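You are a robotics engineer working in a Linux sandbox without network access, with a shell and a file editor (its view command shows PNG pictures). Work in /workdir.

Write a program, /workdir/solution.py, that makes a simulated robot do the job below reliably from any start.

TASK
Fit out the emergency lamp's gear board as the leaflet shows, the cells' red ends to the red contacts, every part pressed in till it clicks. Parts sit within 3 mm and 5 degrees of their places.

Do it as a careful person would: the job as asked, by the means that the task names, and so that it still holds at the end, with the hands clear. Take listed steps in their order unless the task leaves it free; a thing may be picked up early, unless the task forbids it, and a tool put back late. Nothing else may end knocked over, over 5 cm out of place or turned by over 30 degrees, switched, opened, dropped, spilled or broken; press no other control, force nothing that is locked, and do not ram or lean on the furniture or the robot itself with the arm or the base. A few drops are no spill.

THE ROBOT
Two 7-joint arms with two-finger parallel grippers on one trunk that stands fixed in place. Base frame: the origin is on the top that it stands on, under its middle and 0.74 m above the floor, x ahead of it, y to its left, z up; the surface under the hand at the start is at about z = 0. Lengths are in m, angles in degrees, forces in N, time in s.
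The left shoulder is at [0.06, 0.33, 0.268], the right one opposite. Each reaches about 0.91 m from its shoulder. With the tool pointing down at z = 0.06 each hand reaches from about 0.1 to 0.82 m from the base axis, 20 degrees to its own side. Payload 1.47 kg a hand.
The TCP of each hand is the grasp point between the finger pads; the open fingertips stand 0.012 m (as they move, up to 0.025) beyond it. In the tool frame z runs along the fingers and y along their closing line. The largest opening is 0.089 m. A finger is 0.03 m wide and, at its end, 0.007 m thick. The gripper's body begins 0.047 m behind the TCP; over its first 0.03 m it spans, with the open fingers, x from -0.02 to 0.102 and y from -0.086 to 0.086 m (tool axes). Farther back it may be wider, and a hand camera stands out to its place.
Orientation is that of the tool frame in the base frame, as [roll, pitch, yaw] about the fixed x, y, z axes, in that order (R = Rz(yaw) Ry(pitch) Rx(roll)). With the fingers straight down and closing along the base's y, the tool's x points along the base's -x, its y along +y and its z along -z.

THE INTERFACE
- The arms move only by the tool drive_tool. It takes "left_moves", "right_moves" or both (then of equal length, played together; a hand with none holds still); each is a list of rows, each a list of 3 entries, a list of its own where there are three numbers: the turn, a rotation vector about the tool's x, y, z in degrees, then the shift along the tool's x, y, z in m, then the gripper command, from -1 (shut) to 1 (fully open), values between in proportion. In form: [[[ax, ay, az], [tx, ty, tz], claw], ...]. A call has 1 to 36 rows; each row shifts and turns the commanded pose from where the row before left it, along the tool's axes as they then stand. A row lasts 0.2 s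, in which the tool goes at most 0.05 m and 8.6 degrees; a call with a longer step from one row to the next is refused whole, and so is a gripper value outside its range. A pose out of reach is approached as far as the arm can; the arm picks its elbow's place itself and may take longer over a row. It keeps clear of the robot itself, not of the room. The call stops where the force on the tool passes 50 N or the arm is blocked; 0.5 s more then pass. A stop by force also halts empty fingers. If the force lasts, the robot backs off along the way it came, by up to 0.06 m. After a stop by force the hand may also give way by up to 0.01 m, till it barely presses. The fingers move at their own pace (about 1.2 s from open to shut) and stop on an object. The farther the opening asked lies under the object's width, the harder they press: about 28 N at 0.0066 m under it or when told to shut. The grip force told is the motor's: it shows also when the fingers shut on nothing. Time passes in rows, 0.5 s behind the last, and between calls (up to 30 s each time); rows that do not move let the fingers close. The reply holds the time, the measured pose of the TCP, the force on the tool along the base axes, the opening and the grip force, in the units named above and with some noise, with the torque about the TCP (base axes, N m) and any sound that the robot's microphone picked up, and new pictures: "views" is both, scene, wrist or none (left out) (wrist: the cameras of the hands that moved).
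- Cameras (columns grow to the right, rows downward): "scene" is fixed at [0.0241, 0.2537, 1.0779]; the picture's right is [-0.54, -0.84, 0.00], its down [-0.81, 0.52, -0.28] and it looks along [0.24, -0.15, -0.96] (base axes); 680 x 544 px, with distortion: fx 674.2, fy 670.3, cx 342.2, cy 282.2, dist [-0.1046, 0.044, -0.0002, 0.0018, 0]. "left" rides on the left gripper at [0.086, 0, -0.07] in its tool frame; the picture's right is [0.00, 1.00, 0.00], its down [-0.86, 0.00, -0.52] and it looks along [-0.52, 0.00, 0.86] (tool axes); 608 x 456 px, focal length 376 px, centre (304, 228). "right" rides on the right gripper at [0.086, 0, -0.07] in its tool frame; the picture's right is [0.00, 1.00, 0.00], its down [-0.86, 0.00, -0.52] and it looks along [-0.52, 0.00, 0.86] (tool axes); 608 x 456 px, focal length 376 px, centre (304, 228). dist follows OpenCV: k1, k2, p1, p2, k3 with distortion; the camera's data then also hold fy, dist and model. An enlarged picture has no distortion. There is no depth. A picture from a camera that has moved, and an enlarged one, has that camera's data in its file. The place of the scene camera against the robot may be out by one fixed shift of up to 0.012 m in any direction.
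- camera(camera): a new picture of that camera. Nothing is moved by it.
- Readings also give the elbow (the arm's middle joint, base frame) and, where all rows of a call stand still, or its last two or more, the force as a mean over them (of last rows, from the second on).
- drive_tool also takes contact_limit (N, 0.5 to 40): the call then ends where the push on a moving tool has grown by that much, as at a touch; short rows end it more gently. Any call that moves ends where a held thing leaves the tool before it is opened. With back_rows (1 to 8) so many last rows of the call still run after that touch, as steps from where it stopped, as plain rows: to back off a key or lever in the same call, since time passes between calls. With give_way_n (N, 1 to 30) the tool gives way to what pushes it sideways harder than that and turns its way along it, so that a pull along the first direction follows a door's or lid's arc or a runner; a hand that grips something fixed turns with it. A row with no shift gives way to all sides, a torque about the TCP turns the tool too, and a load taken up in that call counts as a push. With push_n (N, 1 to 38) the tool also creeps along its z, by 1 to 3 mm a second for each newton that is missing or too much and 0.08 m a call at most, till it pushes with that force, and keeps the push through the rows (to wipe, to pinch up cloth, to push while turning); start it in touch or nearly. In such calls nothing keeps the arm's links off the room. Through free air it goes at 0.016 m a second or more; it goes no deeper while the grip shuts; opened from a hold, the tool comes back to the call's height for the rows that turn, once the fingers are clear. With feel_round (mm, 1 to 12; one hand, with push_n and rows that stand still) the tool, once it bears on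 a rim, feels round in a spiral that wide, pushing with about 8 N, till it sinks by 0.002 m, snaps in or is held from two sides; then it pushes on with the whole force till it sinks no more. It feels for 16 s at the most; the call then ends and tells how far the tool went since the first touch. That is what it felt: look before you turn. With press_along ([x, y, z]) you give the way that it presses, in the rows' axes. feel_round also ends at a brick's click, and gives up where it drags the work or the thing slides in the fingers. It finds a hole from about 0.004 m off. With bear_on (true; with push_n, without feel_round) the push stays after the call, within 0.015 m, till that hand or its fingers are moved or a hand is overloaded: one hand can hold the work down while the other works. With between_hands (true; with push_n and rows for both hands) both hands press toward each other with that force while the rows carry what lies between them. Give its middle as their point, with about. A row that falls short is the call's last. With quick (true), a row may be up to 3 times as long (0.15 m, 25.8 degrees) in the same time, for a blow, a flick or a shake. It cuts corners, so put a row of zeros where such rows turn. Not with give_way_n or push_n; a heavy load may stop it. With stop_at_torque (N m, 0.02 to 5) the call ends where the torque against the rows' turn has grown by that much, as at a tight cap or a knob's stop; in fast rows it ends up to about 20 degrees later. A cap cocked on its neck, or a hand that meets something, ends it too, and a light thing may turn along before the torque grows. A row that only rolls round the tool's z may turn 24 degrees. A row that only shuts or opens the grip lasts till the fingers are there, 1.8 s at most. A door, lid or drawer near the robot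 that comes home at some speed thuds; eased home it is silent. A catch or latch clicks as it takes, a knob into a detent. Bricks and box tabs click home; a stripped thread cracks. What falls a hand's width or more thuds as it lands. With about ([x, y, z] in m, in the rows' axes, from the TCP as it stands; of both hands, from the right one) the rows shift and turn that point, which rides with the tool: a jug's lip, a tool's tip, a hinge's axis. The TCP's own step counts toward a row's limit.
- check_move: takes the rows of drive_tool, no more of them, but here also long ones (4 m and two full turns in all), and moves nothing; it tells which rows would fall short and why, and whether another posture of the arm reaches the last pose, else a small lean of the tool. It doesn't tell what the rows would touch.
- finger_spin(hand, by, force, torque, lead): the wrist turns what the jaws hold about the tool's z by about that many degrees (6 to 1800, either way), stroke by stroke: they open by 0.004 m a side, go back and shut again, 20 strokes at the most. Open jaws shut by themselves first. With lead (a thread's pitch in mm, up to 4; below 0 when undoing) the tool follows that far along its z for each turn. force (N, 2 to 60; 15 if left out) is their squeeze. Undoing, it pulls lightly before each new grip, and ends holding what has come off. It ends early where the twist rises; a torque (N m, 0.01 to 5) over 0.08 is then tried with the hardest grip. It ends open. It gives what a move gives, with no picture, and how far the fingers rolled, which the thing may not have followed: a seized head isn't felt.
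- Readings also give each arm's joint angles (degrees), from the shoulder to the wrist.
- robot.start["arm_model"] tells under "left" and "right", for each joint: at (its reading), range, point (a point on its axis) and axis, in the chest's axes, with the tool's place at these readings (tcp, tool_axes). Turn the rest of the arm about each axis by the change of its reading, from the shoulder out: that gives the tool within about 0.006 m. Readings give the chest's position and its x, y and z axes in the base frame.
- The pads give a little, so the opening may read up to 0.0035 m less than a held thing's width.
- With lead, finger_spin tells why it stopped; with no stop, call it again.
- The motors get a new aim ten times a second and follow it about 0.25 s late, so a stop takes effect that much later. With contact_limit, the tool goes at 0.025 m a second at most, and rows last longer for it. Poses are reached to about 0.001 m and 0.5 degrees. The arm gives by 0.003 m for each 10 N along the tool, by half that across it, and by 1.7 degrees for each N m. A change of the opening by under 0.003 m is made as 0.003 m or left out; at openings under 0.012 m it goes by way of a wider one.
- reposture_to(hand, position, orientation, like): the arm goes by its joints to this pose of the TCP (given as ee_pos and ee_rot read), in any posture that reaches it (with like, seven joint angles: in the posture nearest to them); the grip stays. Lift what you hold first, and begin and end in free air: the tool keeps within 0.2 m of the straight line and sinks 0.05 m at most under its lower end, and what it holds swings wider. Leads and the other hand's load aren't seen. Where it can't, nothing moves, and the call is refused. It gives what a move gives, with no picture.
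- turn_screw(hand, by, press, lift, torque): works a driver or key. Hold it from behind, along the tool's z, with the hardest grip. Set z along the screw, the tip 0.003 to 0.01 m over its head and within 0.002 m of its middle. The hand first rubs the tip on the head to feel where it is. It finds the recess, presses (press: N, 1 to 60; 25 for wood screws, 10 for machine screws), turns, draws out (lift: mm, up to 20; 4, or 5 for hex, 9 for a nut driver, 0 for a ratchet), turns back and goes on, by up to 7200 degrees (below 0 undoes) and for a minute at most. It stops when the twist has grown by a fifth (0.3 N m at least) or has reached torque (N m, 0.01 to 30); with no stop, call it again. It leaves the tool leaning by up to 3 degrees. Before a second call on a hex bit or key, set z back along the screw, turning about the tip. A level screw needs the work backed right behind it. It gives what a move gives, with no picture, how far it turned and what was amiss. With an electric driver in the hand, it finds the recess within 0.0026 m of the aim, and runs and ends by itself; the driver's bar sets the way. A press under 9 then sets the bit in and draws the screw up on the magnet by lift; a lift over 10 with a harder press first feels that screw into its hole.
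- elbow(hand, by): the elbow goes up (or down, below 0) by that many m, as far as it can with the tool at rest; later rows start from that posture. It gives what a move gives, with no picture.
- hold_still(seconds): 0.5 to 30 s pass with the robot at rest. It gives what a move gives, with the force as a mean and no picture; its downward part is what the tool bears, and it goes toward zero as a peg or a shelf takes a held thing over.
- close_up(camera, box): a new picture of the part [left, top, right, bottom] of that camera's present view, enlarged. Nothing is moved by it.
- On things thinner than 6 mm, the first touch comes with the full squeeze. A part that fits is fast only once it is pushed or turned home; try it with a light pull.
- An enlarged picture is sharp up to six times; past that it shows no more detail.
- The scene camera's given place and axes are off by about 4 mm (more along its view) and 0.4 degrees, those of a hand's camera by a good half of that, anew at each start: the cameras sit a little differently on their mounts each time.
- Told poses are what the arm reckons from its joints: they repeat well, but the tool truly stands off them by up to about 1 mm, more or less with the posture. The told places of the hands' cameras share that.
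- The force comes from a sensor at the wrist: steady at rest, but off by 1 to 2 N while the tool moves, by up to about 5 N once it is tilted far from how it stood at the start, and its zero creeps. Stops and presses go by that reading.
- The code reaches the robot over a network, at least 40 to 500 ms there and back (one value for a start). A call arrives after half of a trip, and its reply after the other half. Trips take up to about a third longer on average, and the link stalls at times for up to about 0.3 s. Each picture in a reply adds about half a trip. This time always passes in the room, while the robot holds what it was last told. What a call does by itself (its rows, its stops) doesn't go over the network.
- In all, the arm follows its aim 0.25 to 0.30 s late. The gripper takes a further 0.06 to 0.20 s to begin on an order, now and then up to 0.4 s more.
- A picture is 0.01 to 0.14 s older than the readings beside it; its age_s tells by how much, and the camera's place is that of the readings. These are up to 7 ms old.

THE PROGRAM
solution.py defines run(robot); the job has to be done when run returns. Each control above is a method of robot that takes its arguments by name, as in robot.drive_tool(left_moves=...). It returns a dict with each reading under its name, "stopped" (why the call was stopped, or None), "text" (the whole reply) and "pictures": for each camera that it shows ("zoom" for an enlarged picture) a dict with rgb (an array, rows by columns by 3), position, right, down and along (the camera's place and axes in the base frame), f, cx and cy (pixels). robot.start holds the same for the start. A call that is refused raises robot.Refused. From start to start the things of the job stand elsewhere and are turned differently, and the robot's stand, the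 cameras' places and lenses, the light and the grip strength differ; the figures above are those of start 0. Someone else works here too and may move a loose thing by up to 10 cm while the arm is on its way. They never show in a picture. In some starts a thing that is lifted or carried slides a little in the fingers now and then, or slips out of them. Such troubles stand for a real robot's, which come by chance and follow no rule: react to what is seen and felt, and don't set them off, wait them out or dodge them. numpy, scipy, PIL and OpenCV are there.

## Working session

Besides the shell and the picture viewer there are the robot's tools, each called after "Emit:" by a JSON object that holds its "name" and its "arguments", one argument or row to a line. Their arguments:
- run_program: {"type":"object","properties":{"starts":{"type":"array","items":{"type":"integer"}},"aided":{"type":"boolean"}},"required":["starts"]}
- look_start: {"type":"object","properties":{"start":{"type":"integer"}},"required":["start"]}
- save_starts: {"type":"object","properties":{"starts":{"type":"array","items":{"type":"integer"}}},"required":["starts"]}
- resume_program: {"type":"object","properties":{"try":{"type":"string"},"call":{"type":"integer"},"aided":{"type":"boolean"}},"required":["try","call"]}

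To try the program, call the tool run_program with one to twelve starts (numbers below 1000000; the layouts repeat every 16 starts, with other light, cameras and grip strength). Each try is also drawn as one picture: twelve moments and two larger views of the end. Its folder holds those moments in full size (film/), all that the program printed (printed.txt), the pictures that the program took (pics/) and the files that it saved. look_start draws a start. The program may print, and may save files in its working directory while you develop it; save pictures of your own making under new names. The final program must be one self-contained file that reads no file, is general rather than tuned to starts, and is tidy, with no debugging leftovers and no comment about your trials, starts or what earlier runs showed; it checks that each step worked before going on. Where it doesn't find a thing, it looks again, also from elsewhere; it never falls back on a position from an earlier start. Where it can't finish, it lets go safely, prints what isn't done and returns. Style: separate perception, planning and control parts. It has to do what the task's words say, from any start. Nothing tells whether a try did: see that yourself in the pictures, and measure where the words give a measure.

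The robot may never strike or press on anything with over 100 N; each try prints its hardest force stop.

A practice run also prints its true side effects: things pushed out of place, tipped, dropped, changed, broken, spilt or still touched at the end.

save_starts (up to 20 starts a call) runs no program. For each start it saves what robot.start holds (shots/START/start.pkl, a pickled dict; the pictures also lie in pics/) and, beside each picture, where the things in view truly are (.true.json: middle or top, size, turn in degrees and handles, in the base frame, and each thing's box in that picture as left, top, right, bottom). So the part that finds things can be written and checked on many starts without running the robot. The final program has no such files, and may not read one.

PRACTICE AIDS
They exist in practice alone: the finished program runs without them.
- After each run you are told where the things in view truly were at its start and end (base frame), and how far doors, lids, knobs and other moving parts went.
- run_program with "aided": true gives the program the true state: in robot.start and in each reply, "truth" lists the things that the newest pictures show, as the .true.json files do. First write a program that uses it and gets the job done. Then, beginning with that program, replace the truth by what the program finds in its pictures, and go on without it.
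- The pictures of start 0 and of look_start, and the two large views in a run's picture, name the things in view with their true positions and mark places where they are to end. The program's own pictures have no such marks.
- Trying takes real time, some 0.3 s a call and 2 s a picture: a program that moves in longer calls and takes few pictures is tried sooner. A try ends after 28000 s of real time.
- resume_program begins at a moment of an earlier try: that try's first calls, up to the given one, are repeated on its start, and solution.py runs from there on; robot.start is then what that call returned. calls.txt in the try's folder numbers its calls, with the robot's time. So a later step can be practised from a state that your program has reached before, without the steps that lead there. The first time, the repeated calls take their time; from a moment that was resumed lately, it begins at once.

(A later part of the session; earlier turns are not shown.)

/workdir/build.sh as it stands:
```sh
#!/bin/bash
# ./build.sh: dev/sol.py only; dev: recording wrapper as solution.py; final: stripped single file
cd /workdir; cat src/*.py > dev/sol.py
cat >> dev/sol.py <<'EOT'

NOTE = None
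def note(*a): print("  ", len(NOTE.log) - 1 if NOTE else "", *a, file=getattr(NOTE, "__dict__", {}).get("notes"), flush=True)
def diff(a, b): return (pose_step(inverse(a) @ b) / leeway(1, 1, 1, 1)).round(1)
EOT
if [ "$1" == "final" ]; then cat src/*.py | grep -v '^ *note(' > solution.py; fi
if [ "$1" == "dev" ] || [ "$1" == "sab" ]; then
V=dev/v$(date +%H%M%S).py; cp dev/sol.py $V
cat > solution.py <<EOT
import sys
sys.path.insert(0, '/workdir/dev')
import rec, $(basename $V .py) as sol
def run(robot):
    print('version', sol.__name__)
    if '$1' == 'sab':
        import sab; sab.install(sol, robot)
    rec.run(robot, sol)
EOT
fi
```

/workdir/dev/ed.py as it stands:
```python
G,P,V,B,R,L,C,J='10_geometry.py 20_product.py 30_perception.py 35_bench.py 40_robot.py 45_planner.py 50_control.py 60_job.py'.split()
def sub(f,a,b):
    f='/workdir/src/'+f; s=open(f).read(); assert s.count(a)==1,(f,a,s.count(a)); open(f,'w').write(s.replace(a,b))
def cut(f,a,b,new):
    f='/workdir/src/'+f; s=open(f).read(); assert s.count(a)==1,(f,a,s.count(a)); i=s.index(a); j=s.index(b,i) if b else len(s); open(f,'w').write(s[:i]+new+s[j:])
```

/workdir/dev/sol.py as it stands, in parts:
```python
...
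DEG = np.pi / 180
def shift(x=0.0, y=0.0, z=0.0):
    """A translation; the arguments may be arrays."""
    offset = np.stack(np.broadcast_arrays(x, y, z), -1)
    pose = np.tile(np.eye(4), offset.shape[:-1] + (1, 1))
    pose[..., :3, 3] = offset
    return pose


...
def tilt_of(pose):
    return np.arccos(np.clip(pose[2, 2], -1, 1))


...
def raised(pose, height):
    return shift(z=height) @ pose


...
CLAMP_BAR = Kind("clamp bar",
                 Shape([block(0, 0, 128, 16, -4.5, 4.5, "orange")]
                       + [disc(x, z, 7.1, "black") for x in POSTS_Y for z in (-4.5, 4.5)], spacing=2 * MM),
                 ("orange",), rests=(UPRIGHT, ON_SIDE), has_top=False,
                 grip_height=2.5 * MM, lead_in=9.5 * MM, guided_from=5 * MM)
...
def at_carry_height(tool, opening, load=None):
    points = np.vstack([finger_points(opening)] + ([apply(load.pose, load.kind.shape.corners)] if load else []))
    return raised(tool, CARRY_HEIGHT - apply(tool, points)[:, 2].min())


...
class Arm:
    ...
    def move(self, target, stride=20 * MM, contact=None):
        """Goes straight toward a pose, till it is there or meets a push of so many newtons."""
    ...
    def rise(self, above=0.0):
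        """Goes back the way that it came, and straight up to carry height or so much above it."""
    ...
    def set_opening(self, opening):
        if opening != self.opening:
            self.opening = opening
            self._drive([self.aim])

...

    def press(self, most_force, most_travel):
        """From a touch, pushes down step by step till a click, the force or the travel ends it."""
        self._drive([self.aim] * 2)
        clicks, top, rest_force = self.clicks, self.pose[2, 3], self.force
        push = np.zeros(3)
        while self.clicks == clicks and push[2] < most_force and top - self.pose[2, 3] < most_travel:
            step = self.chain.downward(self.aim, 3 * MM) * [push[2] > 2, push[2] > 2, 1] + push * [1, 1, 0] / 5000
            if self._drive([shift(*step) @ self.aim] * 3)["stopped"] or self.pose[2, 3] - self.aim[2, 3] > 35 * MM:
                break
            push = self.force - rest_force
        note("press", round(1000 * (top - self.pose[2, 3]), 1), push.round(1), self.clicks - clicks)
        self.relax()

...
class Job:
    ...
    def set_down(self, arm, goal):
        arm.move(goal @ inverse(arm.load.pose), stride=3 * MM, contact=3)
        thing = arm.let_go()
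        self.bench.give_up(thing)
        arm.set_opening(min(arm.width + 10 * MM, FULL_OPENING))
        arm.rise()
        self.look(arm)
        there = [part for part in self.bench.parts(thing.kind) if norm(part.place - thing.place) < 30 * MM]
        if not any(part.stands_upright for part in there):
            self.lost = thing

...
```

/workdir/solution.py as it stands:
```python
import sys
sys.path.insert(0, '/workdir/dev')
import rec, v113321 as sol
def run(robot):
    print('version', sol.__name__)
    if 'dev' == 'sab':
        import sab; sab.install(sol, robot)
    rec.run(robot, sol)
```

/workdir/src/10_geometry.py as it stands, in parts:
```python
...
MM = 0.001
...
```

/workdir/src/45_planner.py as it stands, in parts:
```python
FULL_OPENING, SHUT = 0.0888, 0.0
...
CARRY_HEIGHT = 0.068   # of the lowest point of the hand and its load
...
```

View /workdir/runs/037_start58/film.png

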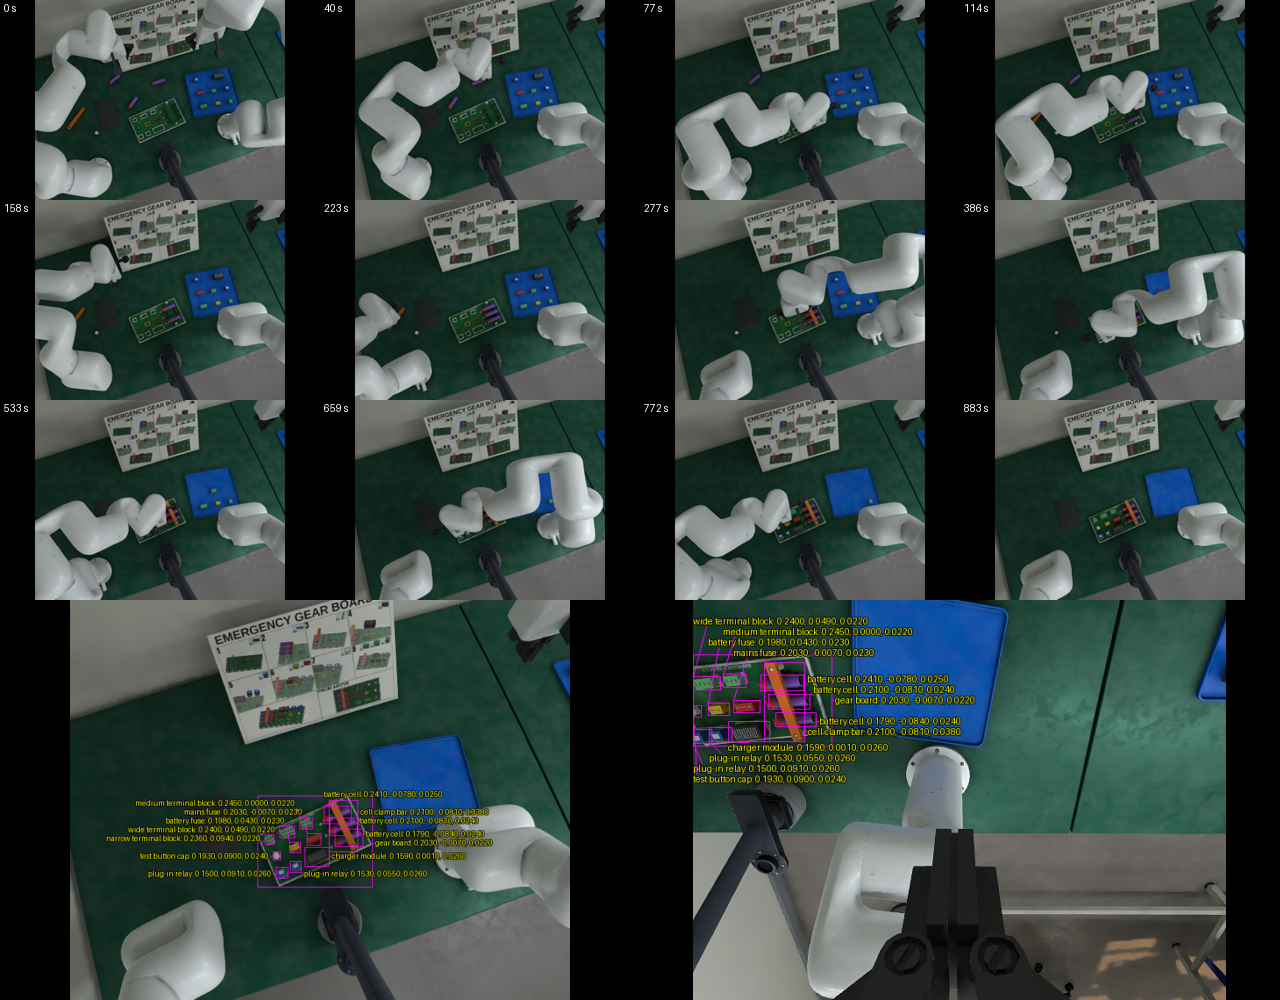

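Emit:
{"name": "run_program", "arguments": {
  "starts": [63,66,84,75,64,65,67,69,70,71,72,92],
  "aided": true
}}

```text
start 63: the program ran to its end; ended at 785 s after 555 calls; force stops 0; side effects: none; picture: runs/038_start63/film.png
truly, at the start (base frame, m): gear board middle [0.199, 0.157, 0.022], turned 7.0 degrees; charger module middle [0.405, -0.169, 0.019], turned -93.0 degrees; plug-in relay middle [0.411, -0.054, 0.019], turned -93.0 degrees; plug-in relay middle [0.333, -0.189, 0.019], turned -95.0 degrees; mains fuse middle [0.343, -0.056, 0.016], turned -91.0 degrees; battery fuse middle [0.271, -0.123, 0.016], turned -97.0 degrees; narrow terminal block middle [0.265, -0.187, 0.015], turned -90.0 degrees; medium terminal block middle [0.337, -0.123, 0.015], turned -98.0 degrees; wide terminal block middle [0.273, -0.052, 0.015], turned -88.0 degrees; battery cell middle [0.427, 0.444, 0.009], turned -81.0 degrees; battery cell middle [0.303, 0.298, 0.009], turned 3.0 degrees; battery cell middle [0.356, 0.583, 0.009], turned 26.0 degrees; test button cap middle [0.409, 0.257, 0.007], turned 78.0 degrees; leaflet middle [0.593, 0.111, 0.133], turned -86.0 degrees; cell rack middle [0.31, 0.365, 0.005], turned -90.0 degrees; component tray middle [0.337, -0.119, 0.006], turned -93.0 degrees
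truly, at the end (base frame, m): gear board middle [0.163, 0.172, 0.022], turned 7.0 degrees; charger module middle [0.169, 0.216, 0.026], turned -173.0 degrees; plug-in relay middle [0.223, 0.222, 0.026], turned 7.0 degrees; plug-in relay middle [0.258, 0.227, 0.026], turned 7.0 degrees; mains fuse middle [0.163, 0.172, 0.023], turned 7.0 degrees; battery fuse middle [0.212, 0.178, 0.023], turned 7.0 degrees; narrow terminal block middle [0.264, 0.141, 0.022], turned 7.0 degrees; medium terminal block middle [0.17, 0.129, 0.022], turned 7.0 degrees; wide terminal block middle [0.218, 0.135, 0.022], turned 7.0 degrees; battery cell middle [0.092, 0.132, 0.024], turned 7.0 degrees; battery cell middle [0.084, 0.193, 0.024], turned 7.0 degrees; cell clamp bar middle [0.088, 0.162, 0.038], turned 7.0 degrees; test button cap middle [0.259, 0.183, 0.024], turned 78.0 degrees
version v113321
calls 556 real 1415 cpu 83 home 13
clamp bar: it can't be brought there as it is held.

start 66: the program ran to its end; ended at 691 s after 493 calls; force stops 0; side effects: none; picture: runs/038_start66/film.png
truly, at the start (base frame, m): gear board middle [0.214, 0.065, 0.022], turned 135.0 degrees; charger module middle [0.355, -0.317, 0.019], turned -82.0 degrees; plug-in relay middle [0.338, -0.203, 0.019], turned -81.0 degrees; plug-in relay middle [0.289, -0.351, 0.019], turned -83.0 degrees; mains fuse middle [0.272, -0.218, 0.016], turned -79.0 degrees; battery fuse middle [0.215, -0.299, 0.016], turned -85.0 degrees; narrow terminal block middle [0.222, -0.363, 0.015], turned -78.0 degrees; medium terminal block middle [0.28, -0.286, 0.015], turned -86.0 degrees; wide terminal block middle [0.203, -0.228, 0.015], turned -77.0 degrees; battery cell middle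 [0.434, 0.069, 0.009], turned -62.0 degrees; battery cell middle [0.483, 0.322, 0.009], turned 75.0 degrees; battery cell middle [0.459, 0.202, 0.009], turned 133.0 degrees; cell clamp bar middle [0.241, 0.524, 0.005], turned 53.0 degrees; test button cap middle [0.308, 0.41, 0.007], turned 15.0 degrees; cell rack middle [0.322, 0.312, 0.005], turned -93.0 degrees; leaflet middle [0.607, -0.009, 0.133], turned -92.0 degrees
truly, at the end (base frame, m): gear board middle [0.213, 0.065, 0.022], turned 135.0 degrees; charger module middle [0.175, 0.043, 0.026], turned -45.0 degrees; plug-in relay middle [0.136, 0.081, 0.026], turned -45.0 degrees; plug-in relay middle [0.111, 0.106, 0.026], turned -45.0 degrees; mains fuse middle [0.213, 0.065, 0.023], turned -44.0 degrees; battery fuse middle [0.178, 0.1, 0.023], turned -45.0 degrees; narrow terminal block middle [0.175, 0.164, 0.022], turned -44.0 degrees; medium terminal block middle [0.242, 0.097, 0.022], turned -45.0 degrees; wide terminal block middle [0.207, 0.131, 0.022], turned -45.0 degrees; battery cell middle [0.289, 0.034, 0.024], turned 135.0 degrees; battery cell middle [0.245, -0.01, 0.024], turned 135.0 degrees; battery cell middle [0.267, 0.012, 0.024], turned 135.0 degrees; cell clamp bar middle [0.267, 0.012, 0.038], turned -45.0 degrees; test button cap middle [0.144, 0.133, 0.024], turned -59.0 degrees
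version v113321
calls 494 real 1164 cpu 41 home 13

start 84: the program ran to its end; ended at 714 s after 524 calls; force stops 0; side effects: none; picture: runs/038_start84/film.png
truly, at the start (base frame, m): gear board middle [0.341, 0.061, 0.022], turned -89.0 degrees; charger module middle [0.335, -0.299, 0.019], turned -102.0 degrees; plug-in relay middle [0.359, -0.186, 0.019], turned -101.0 degrees; plug-in relay middle [0.261, -0.308, 0.019], turned -104.0 degrees; mains fuse middle [0.291, -0.178, 0.016], turned -100.0 degrees; battery fuse middle [0.21, -0.234, 0.016], turned -105.0 degrees; narrow terminal block middle [0.194, -0.296, 0.015], turned -98.0 degrees; medium terminal block middle [0.275, -0.244, 0.015], turned -107.0 degrees; wide terminal block middle [0.223, -0.163, 0.015], turned -97.0 degrees; battery cell middle [0.158, 0.038, 0.009], turned 90.0 degrees; battery cell middle [0.463, 0.267, 0.009], turned 9.0 degrees; battery cell middle [0.461, 0.426, 0.009], turned 19.0 degrees; cell clamp bar middle [0.271, 0.375, 0.005], turned -61.0 degrees; test button cap middle [0.146, 0.313, 0.007], turned 6.0 degrees; leaflet middle [0.594, -0.074, 0.133], turned -90.0 degrees; component tray middle [0.276, -0.24, 0.006], turned -102.0 degrees
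truly, at the end (base frame, m): gear board middle [0.341, 0.062, 0.022], turned -89.0 degrees; charger module middle [0.384, 0.05, 0.026], turned 91.0 degrees; plug-in relay middle [0.385, -0.004, 0.026], turned -89.0 degrees; plug-in relay middle [0.386, -0.04, 0.026], turned -89.0 degrees; mains fuse middle [0.341, 0.062, 0.023], turned -89.0 degrees; battery fuse middle [0.342, 0.012, 0.023], turned -89.0 degrees; narrow terminal block middle [0.3, -0.036, 0.022], turned -89.0 degrees; medium terminal block middle [0.298, 0.059, 0.022], turned -89.0 degrees; wide terminal block middle [0.299, 0.01, 0.022], turned -89.0 degrees; battery cell middle [0.308, 0.136, 0.025], turned -89.0 degrees; battery cell middle [0.37, 0.137, 0.025], turned -89.0 degrees; battery cell middle [0.339, 0.137, 0.024], turned -89.0 degrees; cell clamp bar middle [0.339, 0.137, 0.038], turned -89.0 degrees; test button cap middle [0.343, -0.035, 0.024], turned 5.0 degrees
version v113321
calls 525 real 1271 cpu 55 home 13

start 75: the program ran to its end; ended at 939 s after 549 calls; force stops 0; side effects: none; picture: runs/038_start75/film.png
truly, at the start (base frame, m): gear board middle [0.172, -0.081, 0.022], turned 94.0 degrees; charger module middle [0.365, -0.431, 0.019], turned -76.0 degrees; plug-in relay middle [0.337, -0.32, 0.019], turned -75.0 degrees; plug-in relay middle [0.304, -0.473, 0.019], turned -77.0 degrees; mains fuse middle [0.272, -0.343, 0.016], turned -73.0 degrees; battery fuse middle [0.225, -0.429, 0.016], turned -79.0 degrees; narrow terminal block middle [0.239, -0.492, 0.015], turned -72.0 degrees; medium terminal block middle [0.287, -0.409, 0.015], turned -80.0 degrees; wide terminal block middle [0.205, -0.36, 0.015], turned -71.0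 degrees; battery cell middle [0.227, 0.436, 0.009], turned -1.0 degrees; battery cell middle [0.36, 0.408, 0.009], turned -84.0 degrees; battery cell middle [0.309, -0.005, 0.009], turned -27.0 degrees; cell clamp bar middle [0.433, 0.287, 0.005], turned -102.0 degrees; leaflet middle [0.548, -0.009, 0.133], turned -86.0 degrees; reflector cup middle [0.337, -0.89, 0.021], turned -90.0 degrees; cell rack middle [0.31, 0.165, 0.005], turned -90.0 degrees
truly, at the end (base frame, m): gear board middle [0.172, -0.08, 0.022], turned 94.0 degrees; charger module middle [0.128, -0.071, 0.026], turned 94.0 degrees; plug-in relay middle [0.124, -0.017, 0.026], turned 94.0 degrees; plug-in relay middle [0.122, 0.019, 0.026], turned -86.0 degrees; mains fuse middle [0.172, -0.08, 0.023], turned -86.0 degrees; battery fuse middle [0.168, -0.03, 0.023], turned -86.0 degrees; narrow terminal block middle [0.208, 0.02, 0.022], turned 94.0 degrees; medium terminal block middle [0.214, -0.075, 0.022], turned 94.0 degrees; wide terminal block middle [0.211, -0.026, 0.022], turned -86.0 degrees; battery cell middle [0.177, -0.155, 0.024], turned 94.0 degrees; battery cell middle [0.208, -0.153, 0.025], turned 94.0 degrees; battery cell middle [0.146, -0.157, 0.025], turned 94.0 degrees; cell clamp bar middle [0.177, -0.155, 0.038], turned -86.0 degrees; test button cap middle [0.165, 0.017, 0.024], turned 104.0 degrees
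version v113321
calls 550 real 1590 cpu 94 home 13
cell: it is not between the fingers.

start 64: the program ran to its end; ended at 688 s after 498 calls; force stops 0; side effects: none; picture: runs/038_start64/film.png
truly, at the start (base frame, m): gear board middle [0.282, 0.155, 0.022], turned -32.0 degrees; charger module middle [0.358, -0.206, 0.019], turned -83.0 degrees; plug-in relay middle [0.344, -0.092, 0.019], turned -82.0 degrees; plug-in relay middle [0.292, -0.239, 0.019], turned -84.0 degrees; mains fuse middle [0.277, -0.106, 0.016], turned -80.0 degrees; battery fuse middle [0.218, -0.186, 0.016], turned -86.0 degrees; narrow terminal block middle [0.225, -0.25, 0.015], turned -79.0 degrees; medium terminal block middle [0.283, -0.174, 0.015], turned -87.0 degrees; wide terminal block middle [0.207, -0.115, 0.015], turned -78.0 degrees; battery cell middle [0.527, 0.346, 0.009], turned 45.0 degrees; battery cell middle [0.463, 0.426, 0.009], turned -81.0 degrees; battery cell middle [0.197, 0.36, 0.011], turned -148.0 degrees; test button cap middle [0.256, 0.527, 0.007], turned -151.0 degrees; leaflet middle [0.574, 0.082, 0.133], turned -87.0 degrees; cell rack middle [0.289, 0.353, 0.005], turned -93.0 degrees; component tray middle [0.283, -0.17, 0.006], turned -83.0 degrees
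truly, at the end (base frame, m): gear board middle [0.282, 0.156, 0.022], turned -32.0 degrees; charger module middle [0.315, 0.186, 0.026], turned -32.0 degrees; plug-in relay middle [0.391, 0.138, 0.026], turned -32.0 degrees; plug-in relay middle [0.36, 0.158, 0.026], turned -32.0 degrees; mains fuse middle [0.282, 0.156, 0.023], turned -32.0 degrees; battery fuse middle [0.324, 0.13, 0.023], turned -32.0 degrees; narrow terminal block middle [0.341, 0.068, 0.022], turned -33.0 degrees; medium terminal block middle [0.26, 0.119, 0.022], turned -32.0 degrees; wide terminal block middle [0.302, 0.093, 0.022], turned -32.0 degrees; battery cell middle [0.218, 0.196, 0.025], turned -32.0 degrees; battery cell middle [0.235, 0.222, 0.025], turned -32.0 degrees; battery cell middle [0.202, 0.17, 0.024], turned -32.0 degrees; cell clamp bar middle [0.218, 0.196, 0.038], turned 148.0 degrees; test button cap middle [0.364, 0.105, 0.024], turned 116.0 degrees
version v113321
calls 499 real 1150 cpu 38 home 13

start 65: the program ran to its end; ended at 1253 s after 622 calls; force stops 0; side effects: none; picture: runs/038_start65/film.png
truly, at the start (base frame, m): gear board middle [0.16, 0.103, 0.022], turned 86.0 degrees; charger module middle [0.368, -0.274, 0.019], turned -93.0 degrees; plug-in relay middle [0.374, -0.159, 0.019], turned -93.0 degrees; plug-in relay middle [0.296, -0.295, 0.019], turned -95.0 degrees; mains fuse middle [0.306, -0.161, 0.016], turned -91.0 degrees; battery fuse middle [0.234, -0.229, 0.016], turned -97.0 degrees; narrow terminal block middle [0.228, -0.293, 0.015], turned -89.0 degrees; medium terminal block middle [0.3, -0.229, 0.015], turned -98.0 degrees; wide terminal block middle [0.236, -0.157, 0.015], turned -88.0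 degrees; battery cell middle [0.417, 0.407, 0.009], turned -126.0 degrees; battery cell middle [0.383, 0.263, 0.009], turned -4.0 degrees; battery cell middle [0.38, 0.047, 0.009], turned 84.0 degrees; cell clamp bar middle [0.335, 0.442, 0.005], turned -151.0 degrees; test button cap middle [0.202, 0.416, 0.007], turned -56.0 degrees; leaflet middle [0.549, 0.085, 0.133], turned -90.0 degrees; cell rack middle [0.26, 0.315, 0.005], turned -90.0 degrees
truly, at the end (base frame, m): gear board middle [0.16, 0.103, 0.022], turned 86.0 degrees; charger module middle [0.368, -0.274, 0.019], turned -93.0 degrees; plug-in relay middle [0.374, -0.159, 0.019], turned -93.0 degrees; plug-in relay middle [0.296, -0.295, 0.019], turned -95.0 degrees; mains fuse middle [0.306, -0.161, 0.016], turned -91.0 degrees; battery fuse middle [0.234, -0.229, 0.016], turned -97.0 degrees; narrow terminal block middle [0.228, -0.293, 0.015], turned -89.0 degrees; medium terminal block middle [0.3, -0.229, 0.015], turned -98.0 degrees; wide terminal block middle [0.236, -0.157, 0.015], turned -88.0 degrees; battery cell middle [0.124, 0.03, 0.025], turned 86.0 degrees; battery cell middle [0.185, 0.026, 0.024], turned 86.0 degrees; battery cell middle [0.154, 0.028, 0.024], turned 86.0 degrees; cell clamp bar middle [0.227, 0.525, 0.008], turned -147.0 degrees; test button cap middle [0.202, 0.416, 0.007], turned -56.0 degrees
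version v113321
calls 623 real 1730 cpu 107 home 3
clamp bar: it slipped out of the fingers. | Not done: clamp bar, charger module, relay, relay, mains fuse, battery fuse, button cap, medium terminal block, wide terminal block, narrow terminal block

start 67: the program ran to its end; ended at 709 s after 527 calls; force stops 0; side effects: none; picture: runs/038_start67/film.png
truly, at the start (base frame, m): gear board middle [0.278, -0.071, 0.022], turned 116.0 degrees; charger module middle [0.326, -0.474, 0.019], turned -115.0 degrees; plug-in relay middle [0.374, -0.37, 0.019], turned -114.0 degrees; plug-in relay middle [0.252, -0.468, 0.019], turned -116.0 degrees; mains fuse middle [0.31, -0.347, 0.016], turned -112.0 degrees; battery fuse middle [0.218, -0.384, 0.016], turned -118.0 degrees; narrow terminal block middle [0.189, -0.441, 0.015], turned -111.0 degrees; medium terminal block middle [0.279, -0.408, 0.015], turned -119.0 degrees; wide terminal block middle [0.246, -0.318, 0.015], turned -110.0 degrees; battery cell middle [0.26, 0.169, 0.013], turned -24.0 degrees; battery cell middle [0.132, 0.229, 0.009], turned -143.0 degrees; battery cell middle [0.423, 0.13, 0.009], turned 178.0 degrees; cell clamp bar middle [0.333, 0.254, 0.005], turned -86.0 degrees; leaflet middle [0.587, -0.078, 0.133], turned -87.0 degrees; cell rack middle [0.302, 0.172, 0.005], turned -92.0 degrees; reflector cup middle [0.337, -0.89, 0.021], turned -90.0 degrees
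truly, at the end (base frame, m): gear board middle [0.277, -0.071, 0.022], turned 116.0 degrees; charger module middle [0.233, -0.079, 0.026], turned -64.0 degrees; plug-in relay middle [0.194, 0.002, 0.026], turned -64.0 degrees; plug-in relay middle [0.21, -0.03, 0.026], turned -64.0 degrees; mains fuse middle [0.277, -0.071, 0.023], turned -64.0 degrees; battery fuse middle [0.255, -0.026, 0.023], turned 116.0 degrees; narrow terminal block middle [0.274, 0.035, 0.022], turned -64.0 degrees; medium terminal block middle [0.315, -0.05, 0.022], turned -64.0 degrees; wide terminal block middle [0.294, -0.006, 0.022], turned -64.0 degrees; battery cell middle [0.338, -0.125, 0.024], turned 116.0 degrees; battery cell middle [0.31, -0.138, 0.025], turned 116.0 degrees; battery cell middle [0.282, -0.152, 0.025], turned 116.0 degrees; cell clamp bar middle [0.31, -0.138, 0.038], turned -64.0 degrees; test button cap middle [0.235, 0.016, 0.024], turned 129.0 degrees
version v113321
calls 528 real 1197 cpu 51 home 13

start 69: the program ran to its end; ended at 742 s after 488 calls; force stops 0; side effects: none; picture: runs/038_start69/film.png
truly, at the start (base frame, m): gear board middle [0.258, -0.061, 0.022], turned 82.0 degrees; charger module middle [0.334, -0.387, 0.019], turned -78.0 degrees; plug-in relay middle [0.31, -0.274, 0.019], turned -77.0 degrees; plug-in relay middle [0.27, -0.426, 0.019], turned -80.0 degrees; mains fuse middle [0.245, -0.294, 0.016], turned -76.0 degrees; battery fuse middle [0.193, -0.378, 0.016], turned -81.0 degrees; narrow terminal block middle [0.204, -0.441, 0.015], turned -74.0 degrees; medium terminal block middle [0.257, -0.361, 0.015], turned -83.0 degrees; wide terminal block middle [0.176, -0.308, 0.015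], turned -73.0 degrees; battery cell middle [0.42, 0.024, 0.009], turned 80.0 degrees; battery cell middle [0.477, 0.306, 0.009], turned 162.0 degrees; cell clamp bar middle [0.209, 0.275, 0.005], turned -59.0 degrees; test button cap middle [0.443, 0.088, 0.007], turned 176.0 degrees; leaflet middle [0.586, 0.016, 0.133], turned -85.0 degrees; reflector cup middle [0.337, -0.89, 0.021], turned -90.0 degrees; cell rack middle [0.31, 0.165, 0.005], turned -90.0 degrees
truly, at the end (base frame, m): gear board middle [0.258, -0.061, 0.022], turned 82.0 degrees; charger module middle [0.217, -0.043, 0.026], turned 82.0 degrees; plug-in relay middle [0.225, 0.011, 0.026], turned -98.0 degrees; plug-in relay middle [0.23, 0.046, 0.026], turned 82.0 degrees; mains fuse middle [0.258, -0.061, 0.023], turned -99.0 degrees; battery fuse middle [0.265, -0.012, 0.023], turned 82.0 degrees; narrow terminal block middle [0.314, 0.029, 0.022], turned 82.0 degrees; medium terminal block middle [0.301, -0.065, 0.022], turned -98.0 degrees; wide terminal block middle [0.308, -0.017, 0.022], turned -98.0 degrees; battery cell middle [0.278, -0.14, 0.025], turned 82.0 degrees; battery cell middle [0.216, -0.131, 0.024], turned 82.0 degrees; battery cell middle [0.247, -0.135, 0.024], turned 82.0 degrees; cell clamp bar middle [0.247, -0.135, 0.038], turned -98.0 degrees; test button cap middle [0.272, 0.035, 0.024], turned 162.0 degrees
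version v113321
calls 489 real 1201 cpu 45 home 13
button cap: it is not between the fingers.

start 70: the program ran to its end; ended at 626 s after 466 calls; force stops 0; side effects: none; picture: runs/038_start70/film.png
truly, at the start (base frame, m): gear board middle [0.327, 0.125, 0.022], turned -100.0 degrees; charger module middle [0.387, -0.206, 0.019], turned -63.0 degrees; plug-in relay middle [0.335, -0.104, 0.019], turned -62.0 degrees; plug-in relay middle [0.336, -0.26, 0.019], turned -65.0 degrees; mains fuse middle [0.277, -0.14, 0.016], turned -61.0 degrees; battery fuse middle [0.25, -0.235, 0.016], turned -66.0 degrees; narrow terminal block middle [0.277, -0.293, 0.015], turned -59.0 degrees; medium terminal block middle [0.307, -0.202, 0.015], turned -68.0 degrees; wide terminal block middle [0.215, -0.172, 0.015], turned -58.0 degrees; battery cell middle [0.115, 0.175, 0.009], turned -150.0 degrees; battery cell middle [0.271, 0.387, 0.013], turned -99.0 degrees; battery cell middle [0.393, 0.518, 0.009], turned 129.0 degrees; cell clamp bar middle [0.416, 0.337, 0.005], turned -171.0 degrees; test button cap middle [0.417, 0.593, 0.007], turned 134.0 degrees; component tray middle [0.305, -0.198, 0.006], turned -63.0 degrees; leaflet middle [0.582, 0.109, 0.133], turned -90.0 degrees
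truly, at the end (base frame, m): gear board middle [0.327, 0.126, 0.022], turned -100.0 degrees; charger module middle [0.367, 0.106, 0.026], turned -100.0 degrees; plug-in relay middle [0.357, 0.053, 0.026], turned -100.0 degrees; plug-in relay middle [0.35, 0.017, 0.026], turned -101.0 degrees; mains fuse middle [0.327, 0.126, 0.023], turned -101.0 degrees; battery fuse middle [0.318, 0.076, 0.023], turned -101.0 degrees; narrow terminal block middle [0.267, 0.038, 0.022], turned 80.0 degrees; medium terminal block middle [0.284, 0.131, 0.022], turned -100.0 degrees; wide terminal block middle [0.275, 0.083, 0.022], turned -101.0 degrees; battery cell middle [0.34, 0.199, 0.024], turned -101.0 degrees; battery cell middle [0.31, 0.205, 0.024], turned -100.0 degrees; battery cell middle [0.371, 0.194, 0.025], turned -101.0 degrees; cell clamp bar middle [0.34, 0.199, 0.038], turned -101.0 degrees; test button cap middle [0.309, 0.03, 0.024], turned 59.0 degrees
version v113321
calls 467 real 1081 cpu 40 home 13

start 71: the program ran to its end; ended at 885 s after 497 calls; force stops 0; side effects: none; picture: runs/038_start71/film.png
truly, at the start (base frame, m): gear board middle [0.337, -0.028, 0.022], turned -10.0 degrees; charger module middle [0.357, -0.405, 0.019], turned -106.0 degrees; plug-in relay middle [0.389, -0.294, 0.019], turned -105.0 degrees; plug-in relay middle [0.283, -0.409, 0.019], turned -108.0 degrees; mains fuse middle [0.322, -0.281, 0.016], turned -104.0 degrees; battery fuse middle [0.237, -0.331, 0.016], turned -109.0 degrees; narrow terminal block middle [0.217, -0.392, 0.015], turned -102.0 degrees; medium terminal block middle [0.301, -0.346, 0.015], turned -111.0 degrees; wide terminal block middle [0.255, -0.262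, 0.015], turned -101.0 degrees; battery cell middle [0.097, 0.13, 0.009], turned -141.0 degrees; battery cell middle [0.319, 0.329, 0.009], turned 3.0 degrees; battery cell middle [0.16, 0.224, 0.009], turned 45.0 degrees; cell clamp bar middle [0.342, 0.432, 0.005], turned 119.0 degrees; test button cap middle [0.171, 0.021, 0.007], turned 148.0 degrees; cell rack middle [0.31, 0.165, 0.005], turned -90.0 degrees; component tray middle [0.302, -0.342, 0.006], turned -106.0 degrees
truly, at the end (base frame, m): gear board middle [0.337, -0.028, 0.022], turned -10.0 degrees; charger module middle [0.357, 0.013, 0.026], turned -10.0 degrees; plug-in relay middle [0.445, -0.003, 0.026], turned -10.0 degrees; plug-in relay middle [0.41, 0.003, 0.026], turned -10.0 degrees; mains fuse middle [0.337, -0.028, 0.023], turned -10.0 degrees; battery fuse middle [0.387, -0.036, 0.023], turned -10.0 degrees; narrow terminal block middle [0.425, -0.087, 0.022], turned -10.0 degrees; medium terminal block middle [0.332, -0.07, 0.022], turned -10.0 degrees; wide terminal block middle [0.38, -0.079, 0.022], turned -10.0 degrees; battery cell middle [0.258, -0.045, 0.024], turned -10.0 degrees; battery cell middle [0.269, 0.016, 0.024], turned -10.0 degrees; battery cell middle [0.264, -0.015, 0.024], turned -11.0 degrees; cell clamp bar middle [0.264, -0.015, 0.038], turned -10.0 degrees; test button cap middle [0.433, -0.045, 0.024], turned -145.0 degrees
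version v113321
calls 498 real 1506 cpu 44 home 13

start 72: the program ran to its end; ended at 723 s after 509 calls; force stops 0; side effects: none; picture: runs/038_start72/film.png
truly, at the start (base frame, m): gear board middle [0.277, 0.041, 0.022], turned -106.0 degrees; charger module middle [0.367, -0.281, 0.019], turned -83.0 degrees; plug-in relay middle [0.353, -0.167, 0.019], turned -82.0 degrees; plug-in relay middle [0.301, -0.315, 0.019], turned -84.0 degrees; mains fuse middle [0.286, -0.181, 0.016], turned -80.0 degrees; battery fuse middle [0.228, -0.262, 0.016], turned -86.0 degrees; narrow terminal block middle [0.234, -0.325, 0.015], turned -79.0 degrees; medium terminal block middle [0.293, -0.249, 0.015], turned -87.0 degrees; wide terminal block middle [0.216, -0.19, 0.015], turned -78.0 degrees; battery cell middle [0.189, 0.295, 0.009], turned -132.0 degrees; battery cell middle [0.239, 0.508, 0.009], turned -26.0 degrees; battery cell middle [0.09, 0.112, 0.009], turned -99.0 degrees; cell clamp bar middle [0.474, 0.388, 0.005], turned -90.0 degrees; test button cap middle [0.422, 0.144, 0.007], turned 15.0 degrees; leaflet middle [0.556, 0.023, 0.133], turned -88.0 degrees; cell rack middle [0.327, 0.255, 0.005], turned -91.0 degrees
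truly, at the end (base frame, m): gear board middle [0.277, 0.041, 0.022], turned -106.0 degrees; charger module middle [0.315, 0.018, 0.026], turned -106.0 degrees; plug-in relay middle [0.3, -0.034, 0.026], turned -106.0 degrees; plug-in relay middle [0.29, -0.069, 0.026], turned 74.0 degrees; mains fuse middle [0.277, 0.041, 0.023], turned -106.0 degrees; battery fuse middle [0.263, -0.007, 0.023], turned -106.0 degrees; narrow terminal block middle [0.209, -0.04, 0.022], turned -106.0 degrees; medium terminal block middle [0.235, 0.051, 0.022], turned -106.0 degrees; wide terminal block middle [0.221, 0.004, 0.022], turned -106.0 degrees; battery cell middle [0.297, 0.113, 0.024], turned -106.0 degrees; battery cell middle [0.268, 0.122, 0.024], turned -106.0 degrees; battery cell middle [0.327, 0.105, 0.025], turned -106.0 degrees; cell clamp bar middle [0.297, 0.113, 0.038], turned -106.0 degrees; test button cap middle [0.25, -0.052, 0.024], turned -30.0 degrees
version v113321
calls 510 real 1207 cpu 56 home 13
cell: it slipped out of the fingers.

start 92: the program ran to its end; ended at 810 s after 534 calls; force stops 0; side effects: none; picture: runs/038_start92/film.png
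truly, at the start (base frame, m): gear board middle [0.204, -0.056, 0.022], turned 64.0 degrees; charger module middle [0.373, -0.394, 0.019], turned -83.0 degrees; plug-in relay middle [0.36, -0.28, 0.019], turned -83.0 degrees; plug-in relay middle [0.307, -0.427, 0.019], turned -85.0 degrees; mains fuse middle [0.293, -0.294, 0.016], turned -81.0 degrees; battery fuse middle [0.234, -0.373, 0.016], turned -87.0 degrees; narrow terminal block middle [0.239, -0.437, 0.015], turned -80.0 degrees; medium terminal block middle [0.299, -0.361, 0.015], turned -88.0 degrees; wide terminal block middle [0.224, -0.302, 0.015], turned -78.0 degrees; battery cell middle [0.41, -0.001, 0.009], turned -177.0 degrees; battery cell middle [0.388, -0.105, 0.009], turned -175.0 degrees; battery cell middle [0.359, 0.027, 0.009], turned -23.0 degrees; cell clamp bar middle [0.358, 0.364, 0.005], turned -9.0 degrees; leaflet middle [0.579, -0.128, 0.133], turned -92.0 degrees; cell rack middle [0.323, 0.149, 0.005], turned -92.0 degrees; component tray middle [0.299, -0.357, 0.006], turned -83.0 degrees
truly, at the end (base frame, m): gear board middle [0.205, -0.056, 0.022], turned 64.0 degrees; charger module middle [0.171, -0.026, 0.026], turned -116.0 degrees; plug-in relay middle [0.195, 0.022, 0.026], turned 64.0 degrees; plug-in relay middle [0.211, 0.055, 0.026], turned 64.0 degrees; mains fuse middle [0.205, -0.056, 0.023], turned 64.0 degrees; battery fuse middle [0.226, -0.011, 0.023], turned -116.0 degrees; narrow terminal block middle [0.286, 0.013, 0.022], turned -116.0 degrees; medium terminal block middle [0.244, -0.073, 0.022], turned 64.0 degrees; wide terminal block middle [0.266, -0.029, 0.022], turned 64.0 degrees; battery cell middle [0.144, -0.11, 0.024], turned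 64.0 degrees; battery cell middle [0.199, -0.137, 0.024], turned 64.0 degrees; battery cell middle [0.172, -0.123, 0.024], turned 64.0 degrees; cell clamp bar middle [0.172, -0.123, 0.038], turned -116.0 degrees; test button cap middle [0.247, 0.031, 0.024], turned 100.0 degrees
version v113321
calls 535 real 1359 cpu 89 home 13
medium terminal block: it slipped out of the fingers.
```

```bash
cd /workdir; sed -n '/3. The cell/,$p' runs/038_start65/notes.txt | cut -c1-170 | awk 'NR<30 || !/search/' | head -80; ls runs/038_start65/; echo; grep -n -B8 -A25 "brought there" runs/038_start63/notes.txt | cut -c1-170
```

```text
3. The cell is home.
   129 plan left [338. 443.   5.] [-21. -20.  -2. 161.  -1.  38. -82.] 1.7
   136 pick left [334.  441.1   6.2] -61 1 0.89 lean 0 cost -0.2 True
   140 refit 1.0 [ 0.5 -0.2 -0.6  0.   0.2 -0. ]
   145 stopped stopped (left hand): the held thing left the tool; the commanded pose is now the measured one 0.0
Setback with the clamp bar: it slipped out of the fingers.
   145 at 
   154 fallen 0.73 0.96 0.71
   154 found clamp bar [196.  46.  70.] (array([211.4,  38.4,  32.4]), 88, np.float64(0.96))
   154 plan left [211.  38.  32.] [-18.   4.  66. 138.  15.  58.  40.] 21.5
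   157 pick left [211.4  38.4  32.4] -179 88 0.96 lean 0 cost 21.5 False
   161 refit 0.91 [ 0.   0.4 -1.2 -0.2 -0.1  0. ]
   180 fallen 0.81 0.99 0.81
   180 found clamp bar [450. 449.   8.] (array([450. , 449.1,   9.4]), 89, np.float64(0.99))
   180 plan left [450. 449.   9.] [ -12.    2.   -5.  139.   -1.   40. -135.] 16.1
   182 pick left [450.  449.1   9.4] 60 89 0.99 lean 0 cost 16.1 False
   186 refit 1.0 [-1.4  0.3 -0.2 -0.8 -0.1  0.8]
   205 fallen 0.81 0.99 0.81
   205 found clamp bar [349.  99.  10.] (array([350.3,  99.6,   9.7]), 90, np.float64(0.99))
   205 plan left [350. 100.  10.] [ 41.  -6.  -3. 148.  -0.  37.  69.] 17.0
   208 pick left [350.3  99.6   9.7] 30 90 0.99 lean 0 cost 17.0 False
   212 refit 1.0 [ 0.8 -0.4 -0.2  0.2  0.   0.7]
   229 fallen 0.84 0.93 0.83
   229 found clamp bar [400. 574.  10.] (array([400.4, 575.2,   9.3]), 90, np.float64(0.93))
   229 plan left [400. 575.   9.] [-34.   3.  -2. 138.  -0.  39. -96.] 16.5
   232 pick left [400.4 575.2   9.3] -60 90 0.93 lean 0 cost 16.5 False
   236 refit 1.0 [ 1.1  0.3 -1.1 -0.2 -0.1 -1. ]
   253 fallen 0.83 1.0 0.83
   253 found clamp bar [325. 449.  10.] (array([325.1, 451. ,   7.9]), 89, np.float64(1.0))
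   253 plan left [325. 451.   8.] [-24. -21.  -0. 162.  -0.  39.  96.] 16.1
   255 pick left [325.1 451.    7.9] -60 89 1.0 lean 0 cost 16.1 False
   259 refit 1.0 [ 0.   0.5  0.8  0.4 -0.   0.2]
   280 fallen 0.89 0.92 0.85
   280 found clamp bar [400. 525.   8.] (array([400.5, 525. ,   8.9]), 89, np.float64(0.92))
   280 plan left [401. 525.   9.] [-25.  -2.  -4. 144.  -1.  37. -59.] 16.1
   282 pick left [400.5 525.    8.9] 150 89 0.92 lean 0 cost 16.1 False
   286 refit 1.0 [-0.9  0.1 -0.7  0.5 -0.  -0.2]
   304 fallen 0.85 1.0 0.82
   304 found clamp bar [425. 400.   9.] (array([425.3, 400.7,   8.3]), 90, np.float64(1.0))
   304 plan left [425. 401.   8.] [-15.  -5.   4. 148.   1.  37.  79.] 16.3
   306 pick left [425.3 400.7   8.3] -90 90 1.0 lean 0 cost 16.3 False
   310 refit 0.99 [-0.3 -0.2  0.1 -0.1 -0.   0.2]
   328 fallen 0.86 1.0 0.83
   328 found clamp bar [326. 450.   9.] (array([326.5, 450.1,   8.6]), 89, np.float64(1.0))
   328 plan left [327. 450.   9.] [-26. -21.   2. 162.   1.  39. -85.] 16.1
   330 pick left [326.5 450.1   8.6] -60 89 1.0 lean 0 cost 16.1 False
   334 refit 1.0 [ 1.3  0.1  0.7  0.4 -0.   0.4]
   352 fallen 0.84 0.95 0.81
   352 found clamp bar [400. 526.   8.] (array([399.7, 526.9,   9.9]), 87, np.float64(0.95))
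   352 plan left [400. 527.  10.] [ -25.    0.   -4.  141.   -2.   41. -118.] 17.3
   356 pick left [399.7 526.9   9.9] 90 87 0.95 lean 0 cost 17.3 False
   360 refit 1.0 [-1.7  0.5 -0.2 -1.4  0.   1.1]
   378 fallen 0.83 0.99 0.82
   378 found clamp bar [300. 450.  10.] (array([300.4, 451.9,   7.9]), 90, np.float64(0.99))
   378 plan left [300. 452.   8.] [-29. -27.   2. 167.   1.  40.  62.] 16.5
   381 pick left [300.4 451.9   7.9] -90 90 0.99 lean 0 cost 16.5 False
   385 refit 0.94 [ 0.5  0.5 -0.  -0.1 -0.  -0. ]
   403 fallen 0.85 1.0 0.83
   403 found clamp bar [200. 526.   8.] (array([200.6, 525.9,   8.1]), 90, np.float64(1.0))
   403 plan left [201. 526.   8.] [-55. -35.   2. 172.   1.  43. -84.] 16.1
   405 pick left [200.6 525.9   8.1] 150 90 1.0 lean 0 cost 16.1 False
   409 refit 1.0 [-0.8 -0.3  0.9 -0.   0.   0.2]
   427 fallen 0.84 0.99 0.82
   427 found clamp bar [350. 450.   8.] (array([350.2, 451. ,   7.7]), 90, np.float64(0.99))
   427 plan left [350. 451.   8.] [-15. -16.  -8. 159.  -3.  38.  70.] 16.7
   430 pick left [350.2 451.    7.7] -90 90 0.99 lean 0 cost 16.7 False
   434 refit 0.94 [ 0.3  0.6 -0.4 -0.1 -0.1  0.1]
   454 fallen 0.87 0.97 0.84
   454 found clamp bar [450. 400.   8.] (array([450.7, 399.6,  10. ]), 89, np.float64(0.97))
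   454 plan left [451. 400.  10.] [-11.  -1.   1. 144.   0.  37.  80.] 17.1
   458 pick left [450.7 399.6  10. ] -90 89 0.97 lean 0 cost 17.1 False
   462 refit 1.0 [-0.5  0.3 -0.6 -0.6 -0.1  0.8]
   480 fallen 0.84 1.0 0.82
   480 found clamp bar [350. 450.  10.] (array([350.8, 449.5,   8.6]), 90, np.float64(1.0))
   480 plan left [351. 449.   9.] [  -5.  -17.  -19.  158.   -9.   38. -105.] 14.5
   482 pick left [350.8 449.5   8.6] -90 90 1.0 lean 0 cost 14.5 False
   486 refit 1.0 [ 1.1  0.1  0.4  0.1 -0.   0.3]
   505 fallen 0.83 0.98 0.8
   505 found clamp bar [449. 401.   8.] (array([449.6, 401.7,   7.6]), 88, np.float64(0.98))
   505 plan left [450. 402.   8.] [-10.   0.   0. 141.  -2.  40.  52.] 17.1
calls.txt
fall_0154.pkl
fall_0180.pkl
fall_0205.pkl
fall_0229.pkl
fall_0253.pkl
fall_0280.pkl
fall_0304.pkl
fall_0328.pkl
fall_0352.pkl
fall_0378.pkl
fall_0403.pkl
fall_0427.pkl
fall_0454.pkl
fall_0480.pkl
fall_0505.pkl
fall_0532.pkl
fall_0555.pkl
fall_0579.pkl
fall_0604.pkl
film
film.png
notes.txt
pics
printed.txt
rec.pkl
solution.py

54-   170 search right []
55-   175 search left []
56-   178 search left []
57-   183 search left [('clam', 0.9)]
58-   183 plan left [157. 534.   5.] [-74. -42.   1. 176.   1.  46.  90.] 3.7
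59-   186 pick left [156.4 533.5   6.3] -16 1 0.82 lean 0 cost 2.1 True
60-   190 refit 1.0 [ 0.   0.3 -0.3 -0.1 -0.7  0. ]
61-   199 refit 0.97 [ 0.1  0.1 -0.2 -0.   0.1  0.2]
62:Setback with the clamp bar: it can't be brought there as it is held.
63-   199 at 
64-   208 plan left [ 275. -349.    6.] [ 72.  57.  -2.  52.   2.  71. 123.] 1.9
65-   211 pick left [ 275.1 -348.9    6. ] -127 0 0.97 lean 0 cost 1.9 True
66-   215 refit 1.0 [ 0.1  0.2 -0.2  0.  -0.1 -0. ]
67-   223 refit 0.99 [-0.   0.  -0.1 -0.  -0.1  0.3]
68-   226 refit 1.0 [ 0.  0.  0.  0. -0.  0.]
69-   226 board 0.95 [ 0.1 -0.1  0.  -0.  -0.   0. ]
70-   228 touch [ 0.2 -0.1 -1.8 -0.2 -0.   0.1] [0.7 0.3 1.1]
71-   236 top 1.5
72-   239 press 1.1 [-0.4  3.3 14. ] 1
73-   242 check 1.0 [-0.2  0.   0.2 -0.   0.  -0.1] 0.6 True
74-4. The clamp bar is home.
75-   242 plan right [ 406. -168.   18.] [ 88.   4. -56. 138. -12.  49. -47.] 3.0
76-   250 pick right [ 404.9 -160.5   19.9] 87 0 0.74 lean -15 cost 1.4 True
77-   254 refit 0.77 [-0.9 -0.4  0.2 -0.2 -0.   0.1]
78-   254 rival 0.96 [-3.7 -0.4  0.7 -0.1 -0.4  0.2] 2.0
79-   261 refit 0.94 [-0.1 -0.6 -0.1  0.1 -0.   0.2]
80-   264 refit 0.94 [ 0.2 -0.   0.1 -0.  -0.   0. ]
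81-   264 board 0.81 [-0.1  0.1  0.1  0.   0.  -0. ]
82-   266 touch [-0.2 -0.1 -2.  -0.1 -0.3 -0.2] [ 0.2 -0.3  0.5]
83-   273 top 0.2
84-   278 press 1.4 [-0.9 -1.  15.7] 1
85-   281 check 0.99 [-0.5  0.1  0.2  0.2  0.2 -0.1] -0.9 True
86-5. The charger module is home.
87-   281 plan right [412. -53.  19.] [ 37.   8.   1. 132.   0.  41. 130.] 1.3
```

```bash
cd /workdir/dev; cat > _e.py <<'EOF'
from ed import *
sub(C, '''    def press(self, most_force, most_travel):''', '''    def tip_over(self):
        """With the fingers round a slender part that stands on its edge, strokes up across it so that it falls flat."""
        gap = 12 * MM
        self.set_opening(self.width + 2 * gap)
        beside = raised(at_carry_height(self.aim, self.width), 7 * MM - CARRY_HEIGHT) @ shift(y=gap)
        self.move(beside)
        self.move(raised(beside, 14 * MM) @ shift(y=22 * MM), stride=5 * MM)

    def press(self, most_force, most_travel):''')
sub(J, '''        arm.set_opening(min(arm.width + 10 * MM, FULL_OPENING))
        arm.rise()
''', '''        if thing.kind is CLAMP_BAR and not thing.stands_upright:
            arm.tip_over()
        arm.set_opening(min(arm.width + 10 * MM, FULL_OPENING))
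        arm.rise()
''')
EOF
python _e.py; cat resume.py; grep -n "" ../runs/038_start65/calls.txt | sed -n '148,185p' | cut -c1-140; grep -n "def stands_upright" -A8 ../src/30_perception.py
```

```text
"""dev only: go on from a moment of an earlier try, with a part lost near a given place"""
import rec, numpy as np
def install(sol, src, steps, place, count=1):
    def run(robot):
        log=rec.getlog(src); first=rec.reply(src,0,log)
        robot.start={**first, **{k:v for k,v in robot.start.items() if k not in ('pictures','arm_model')}}
        job=sol.Job(robot); b=job.bench; b.steps_done=steps
        for a in job.arms: a.opening=None; a.set_opening(sol.FULL_OPENING); a.rise()
        job.search(lambda: b.leaflet_seen, sol.nearness([0.45,0,0],[0.1,0.35,1])); job.find_board()
        bring=job.bring; todo=[1]
        def first_bring(seat):
            if todo: todo.pop(); job.lose(sol.Thing(seat.kind, sol.shift(*np.array(place)/1000)))
            bring(seat)
        job.bring=first_bring
        for seat in sol.SEATS[steps:steps+count]:
            ok=job.do_step(seat); sol.print(seat.kind.name,'is home' if ok else 'FAILED')
        job.withdraw()
    sol.run=run
148:148 259.4 s drive_tool
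149:149 262.1 s reposture_to
150:150 264.6 s reposture_to
151:151 265.7 s drive_tool
152:152 268.4 s reposture_to
153:153 270.8 s reposture_to
154:154 271.9 s drive_tool
155:155 281.3 s reposture_to
156:156 283.3 s reposture_to
157:157 285.4 s drive_tool
158:158 286.5 s drive_tool
159:159 288.8 s drive_tool
160:160 290.7 s drive_tool
161:161 291.1 s close_up
162:162 293.0 s drive_tool
163:163 294.4 s drive_tool
164:164 296.0 s drive_tool
165:165 298.7 s reposture_to
166:166 300.4 s reposture_to
167:167 306.2 s drive_tool
168:168 309.1 s drive_tool
169:169 310.6 s drive_tool
170:170 312.3 s drive_tool
171:171 313.4 s drive_tool
172:172 317.0 s reposture_to
173:173 319.1 s drive_tool
174:174 320.2 s drive_tool
175:175 322.9 s reposture_to
176:176 325.2 s reposture_to
177:177 326.4 s drive_tool
178:178 329.0 s reposture_to
179:179 331.4 s reposture_to
180:180 332.5 s drive_tool
181:181 337.4 s reposture_to
182:182 339.6 s drive_tool
183:183 340.7 s drive_tool
184:184 343.3 s drive_tool
185:185 345.1 s drive_tool
140:    def stands_upright(self):
141-        return tilt_of(levelled(self)) < 10 * DEG and not self.is_perched
142-
143-    @property
144-    def is_perched(self):
145-        """Whether it lies on the board or on other things, not flat on the table or in the tray."""
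146-        return self.corners[:, 2].min() > 8 * MM or np.abs(levelled(self)[2, :3]).max() < np.cos(10 * DEG)
147-
148-    def distance(self, points):
```

```bash
cd /workdir/dev; cat > _e.py <<'EOF'
from ed import *
sub(J, "if thing.kind is CLAMP_BAR and not thing.stands_upright:", "if thing.kind is CLAMP_BAR and tilt_of(thing.pose) > 45 * DEG:")
EOF
python _e.py; cd ..; ./build.sh dev; echo "import resume; resume.install(sol,'38.65',3,(450,449,9))" >> solution.py
```

```text
(no output)
```

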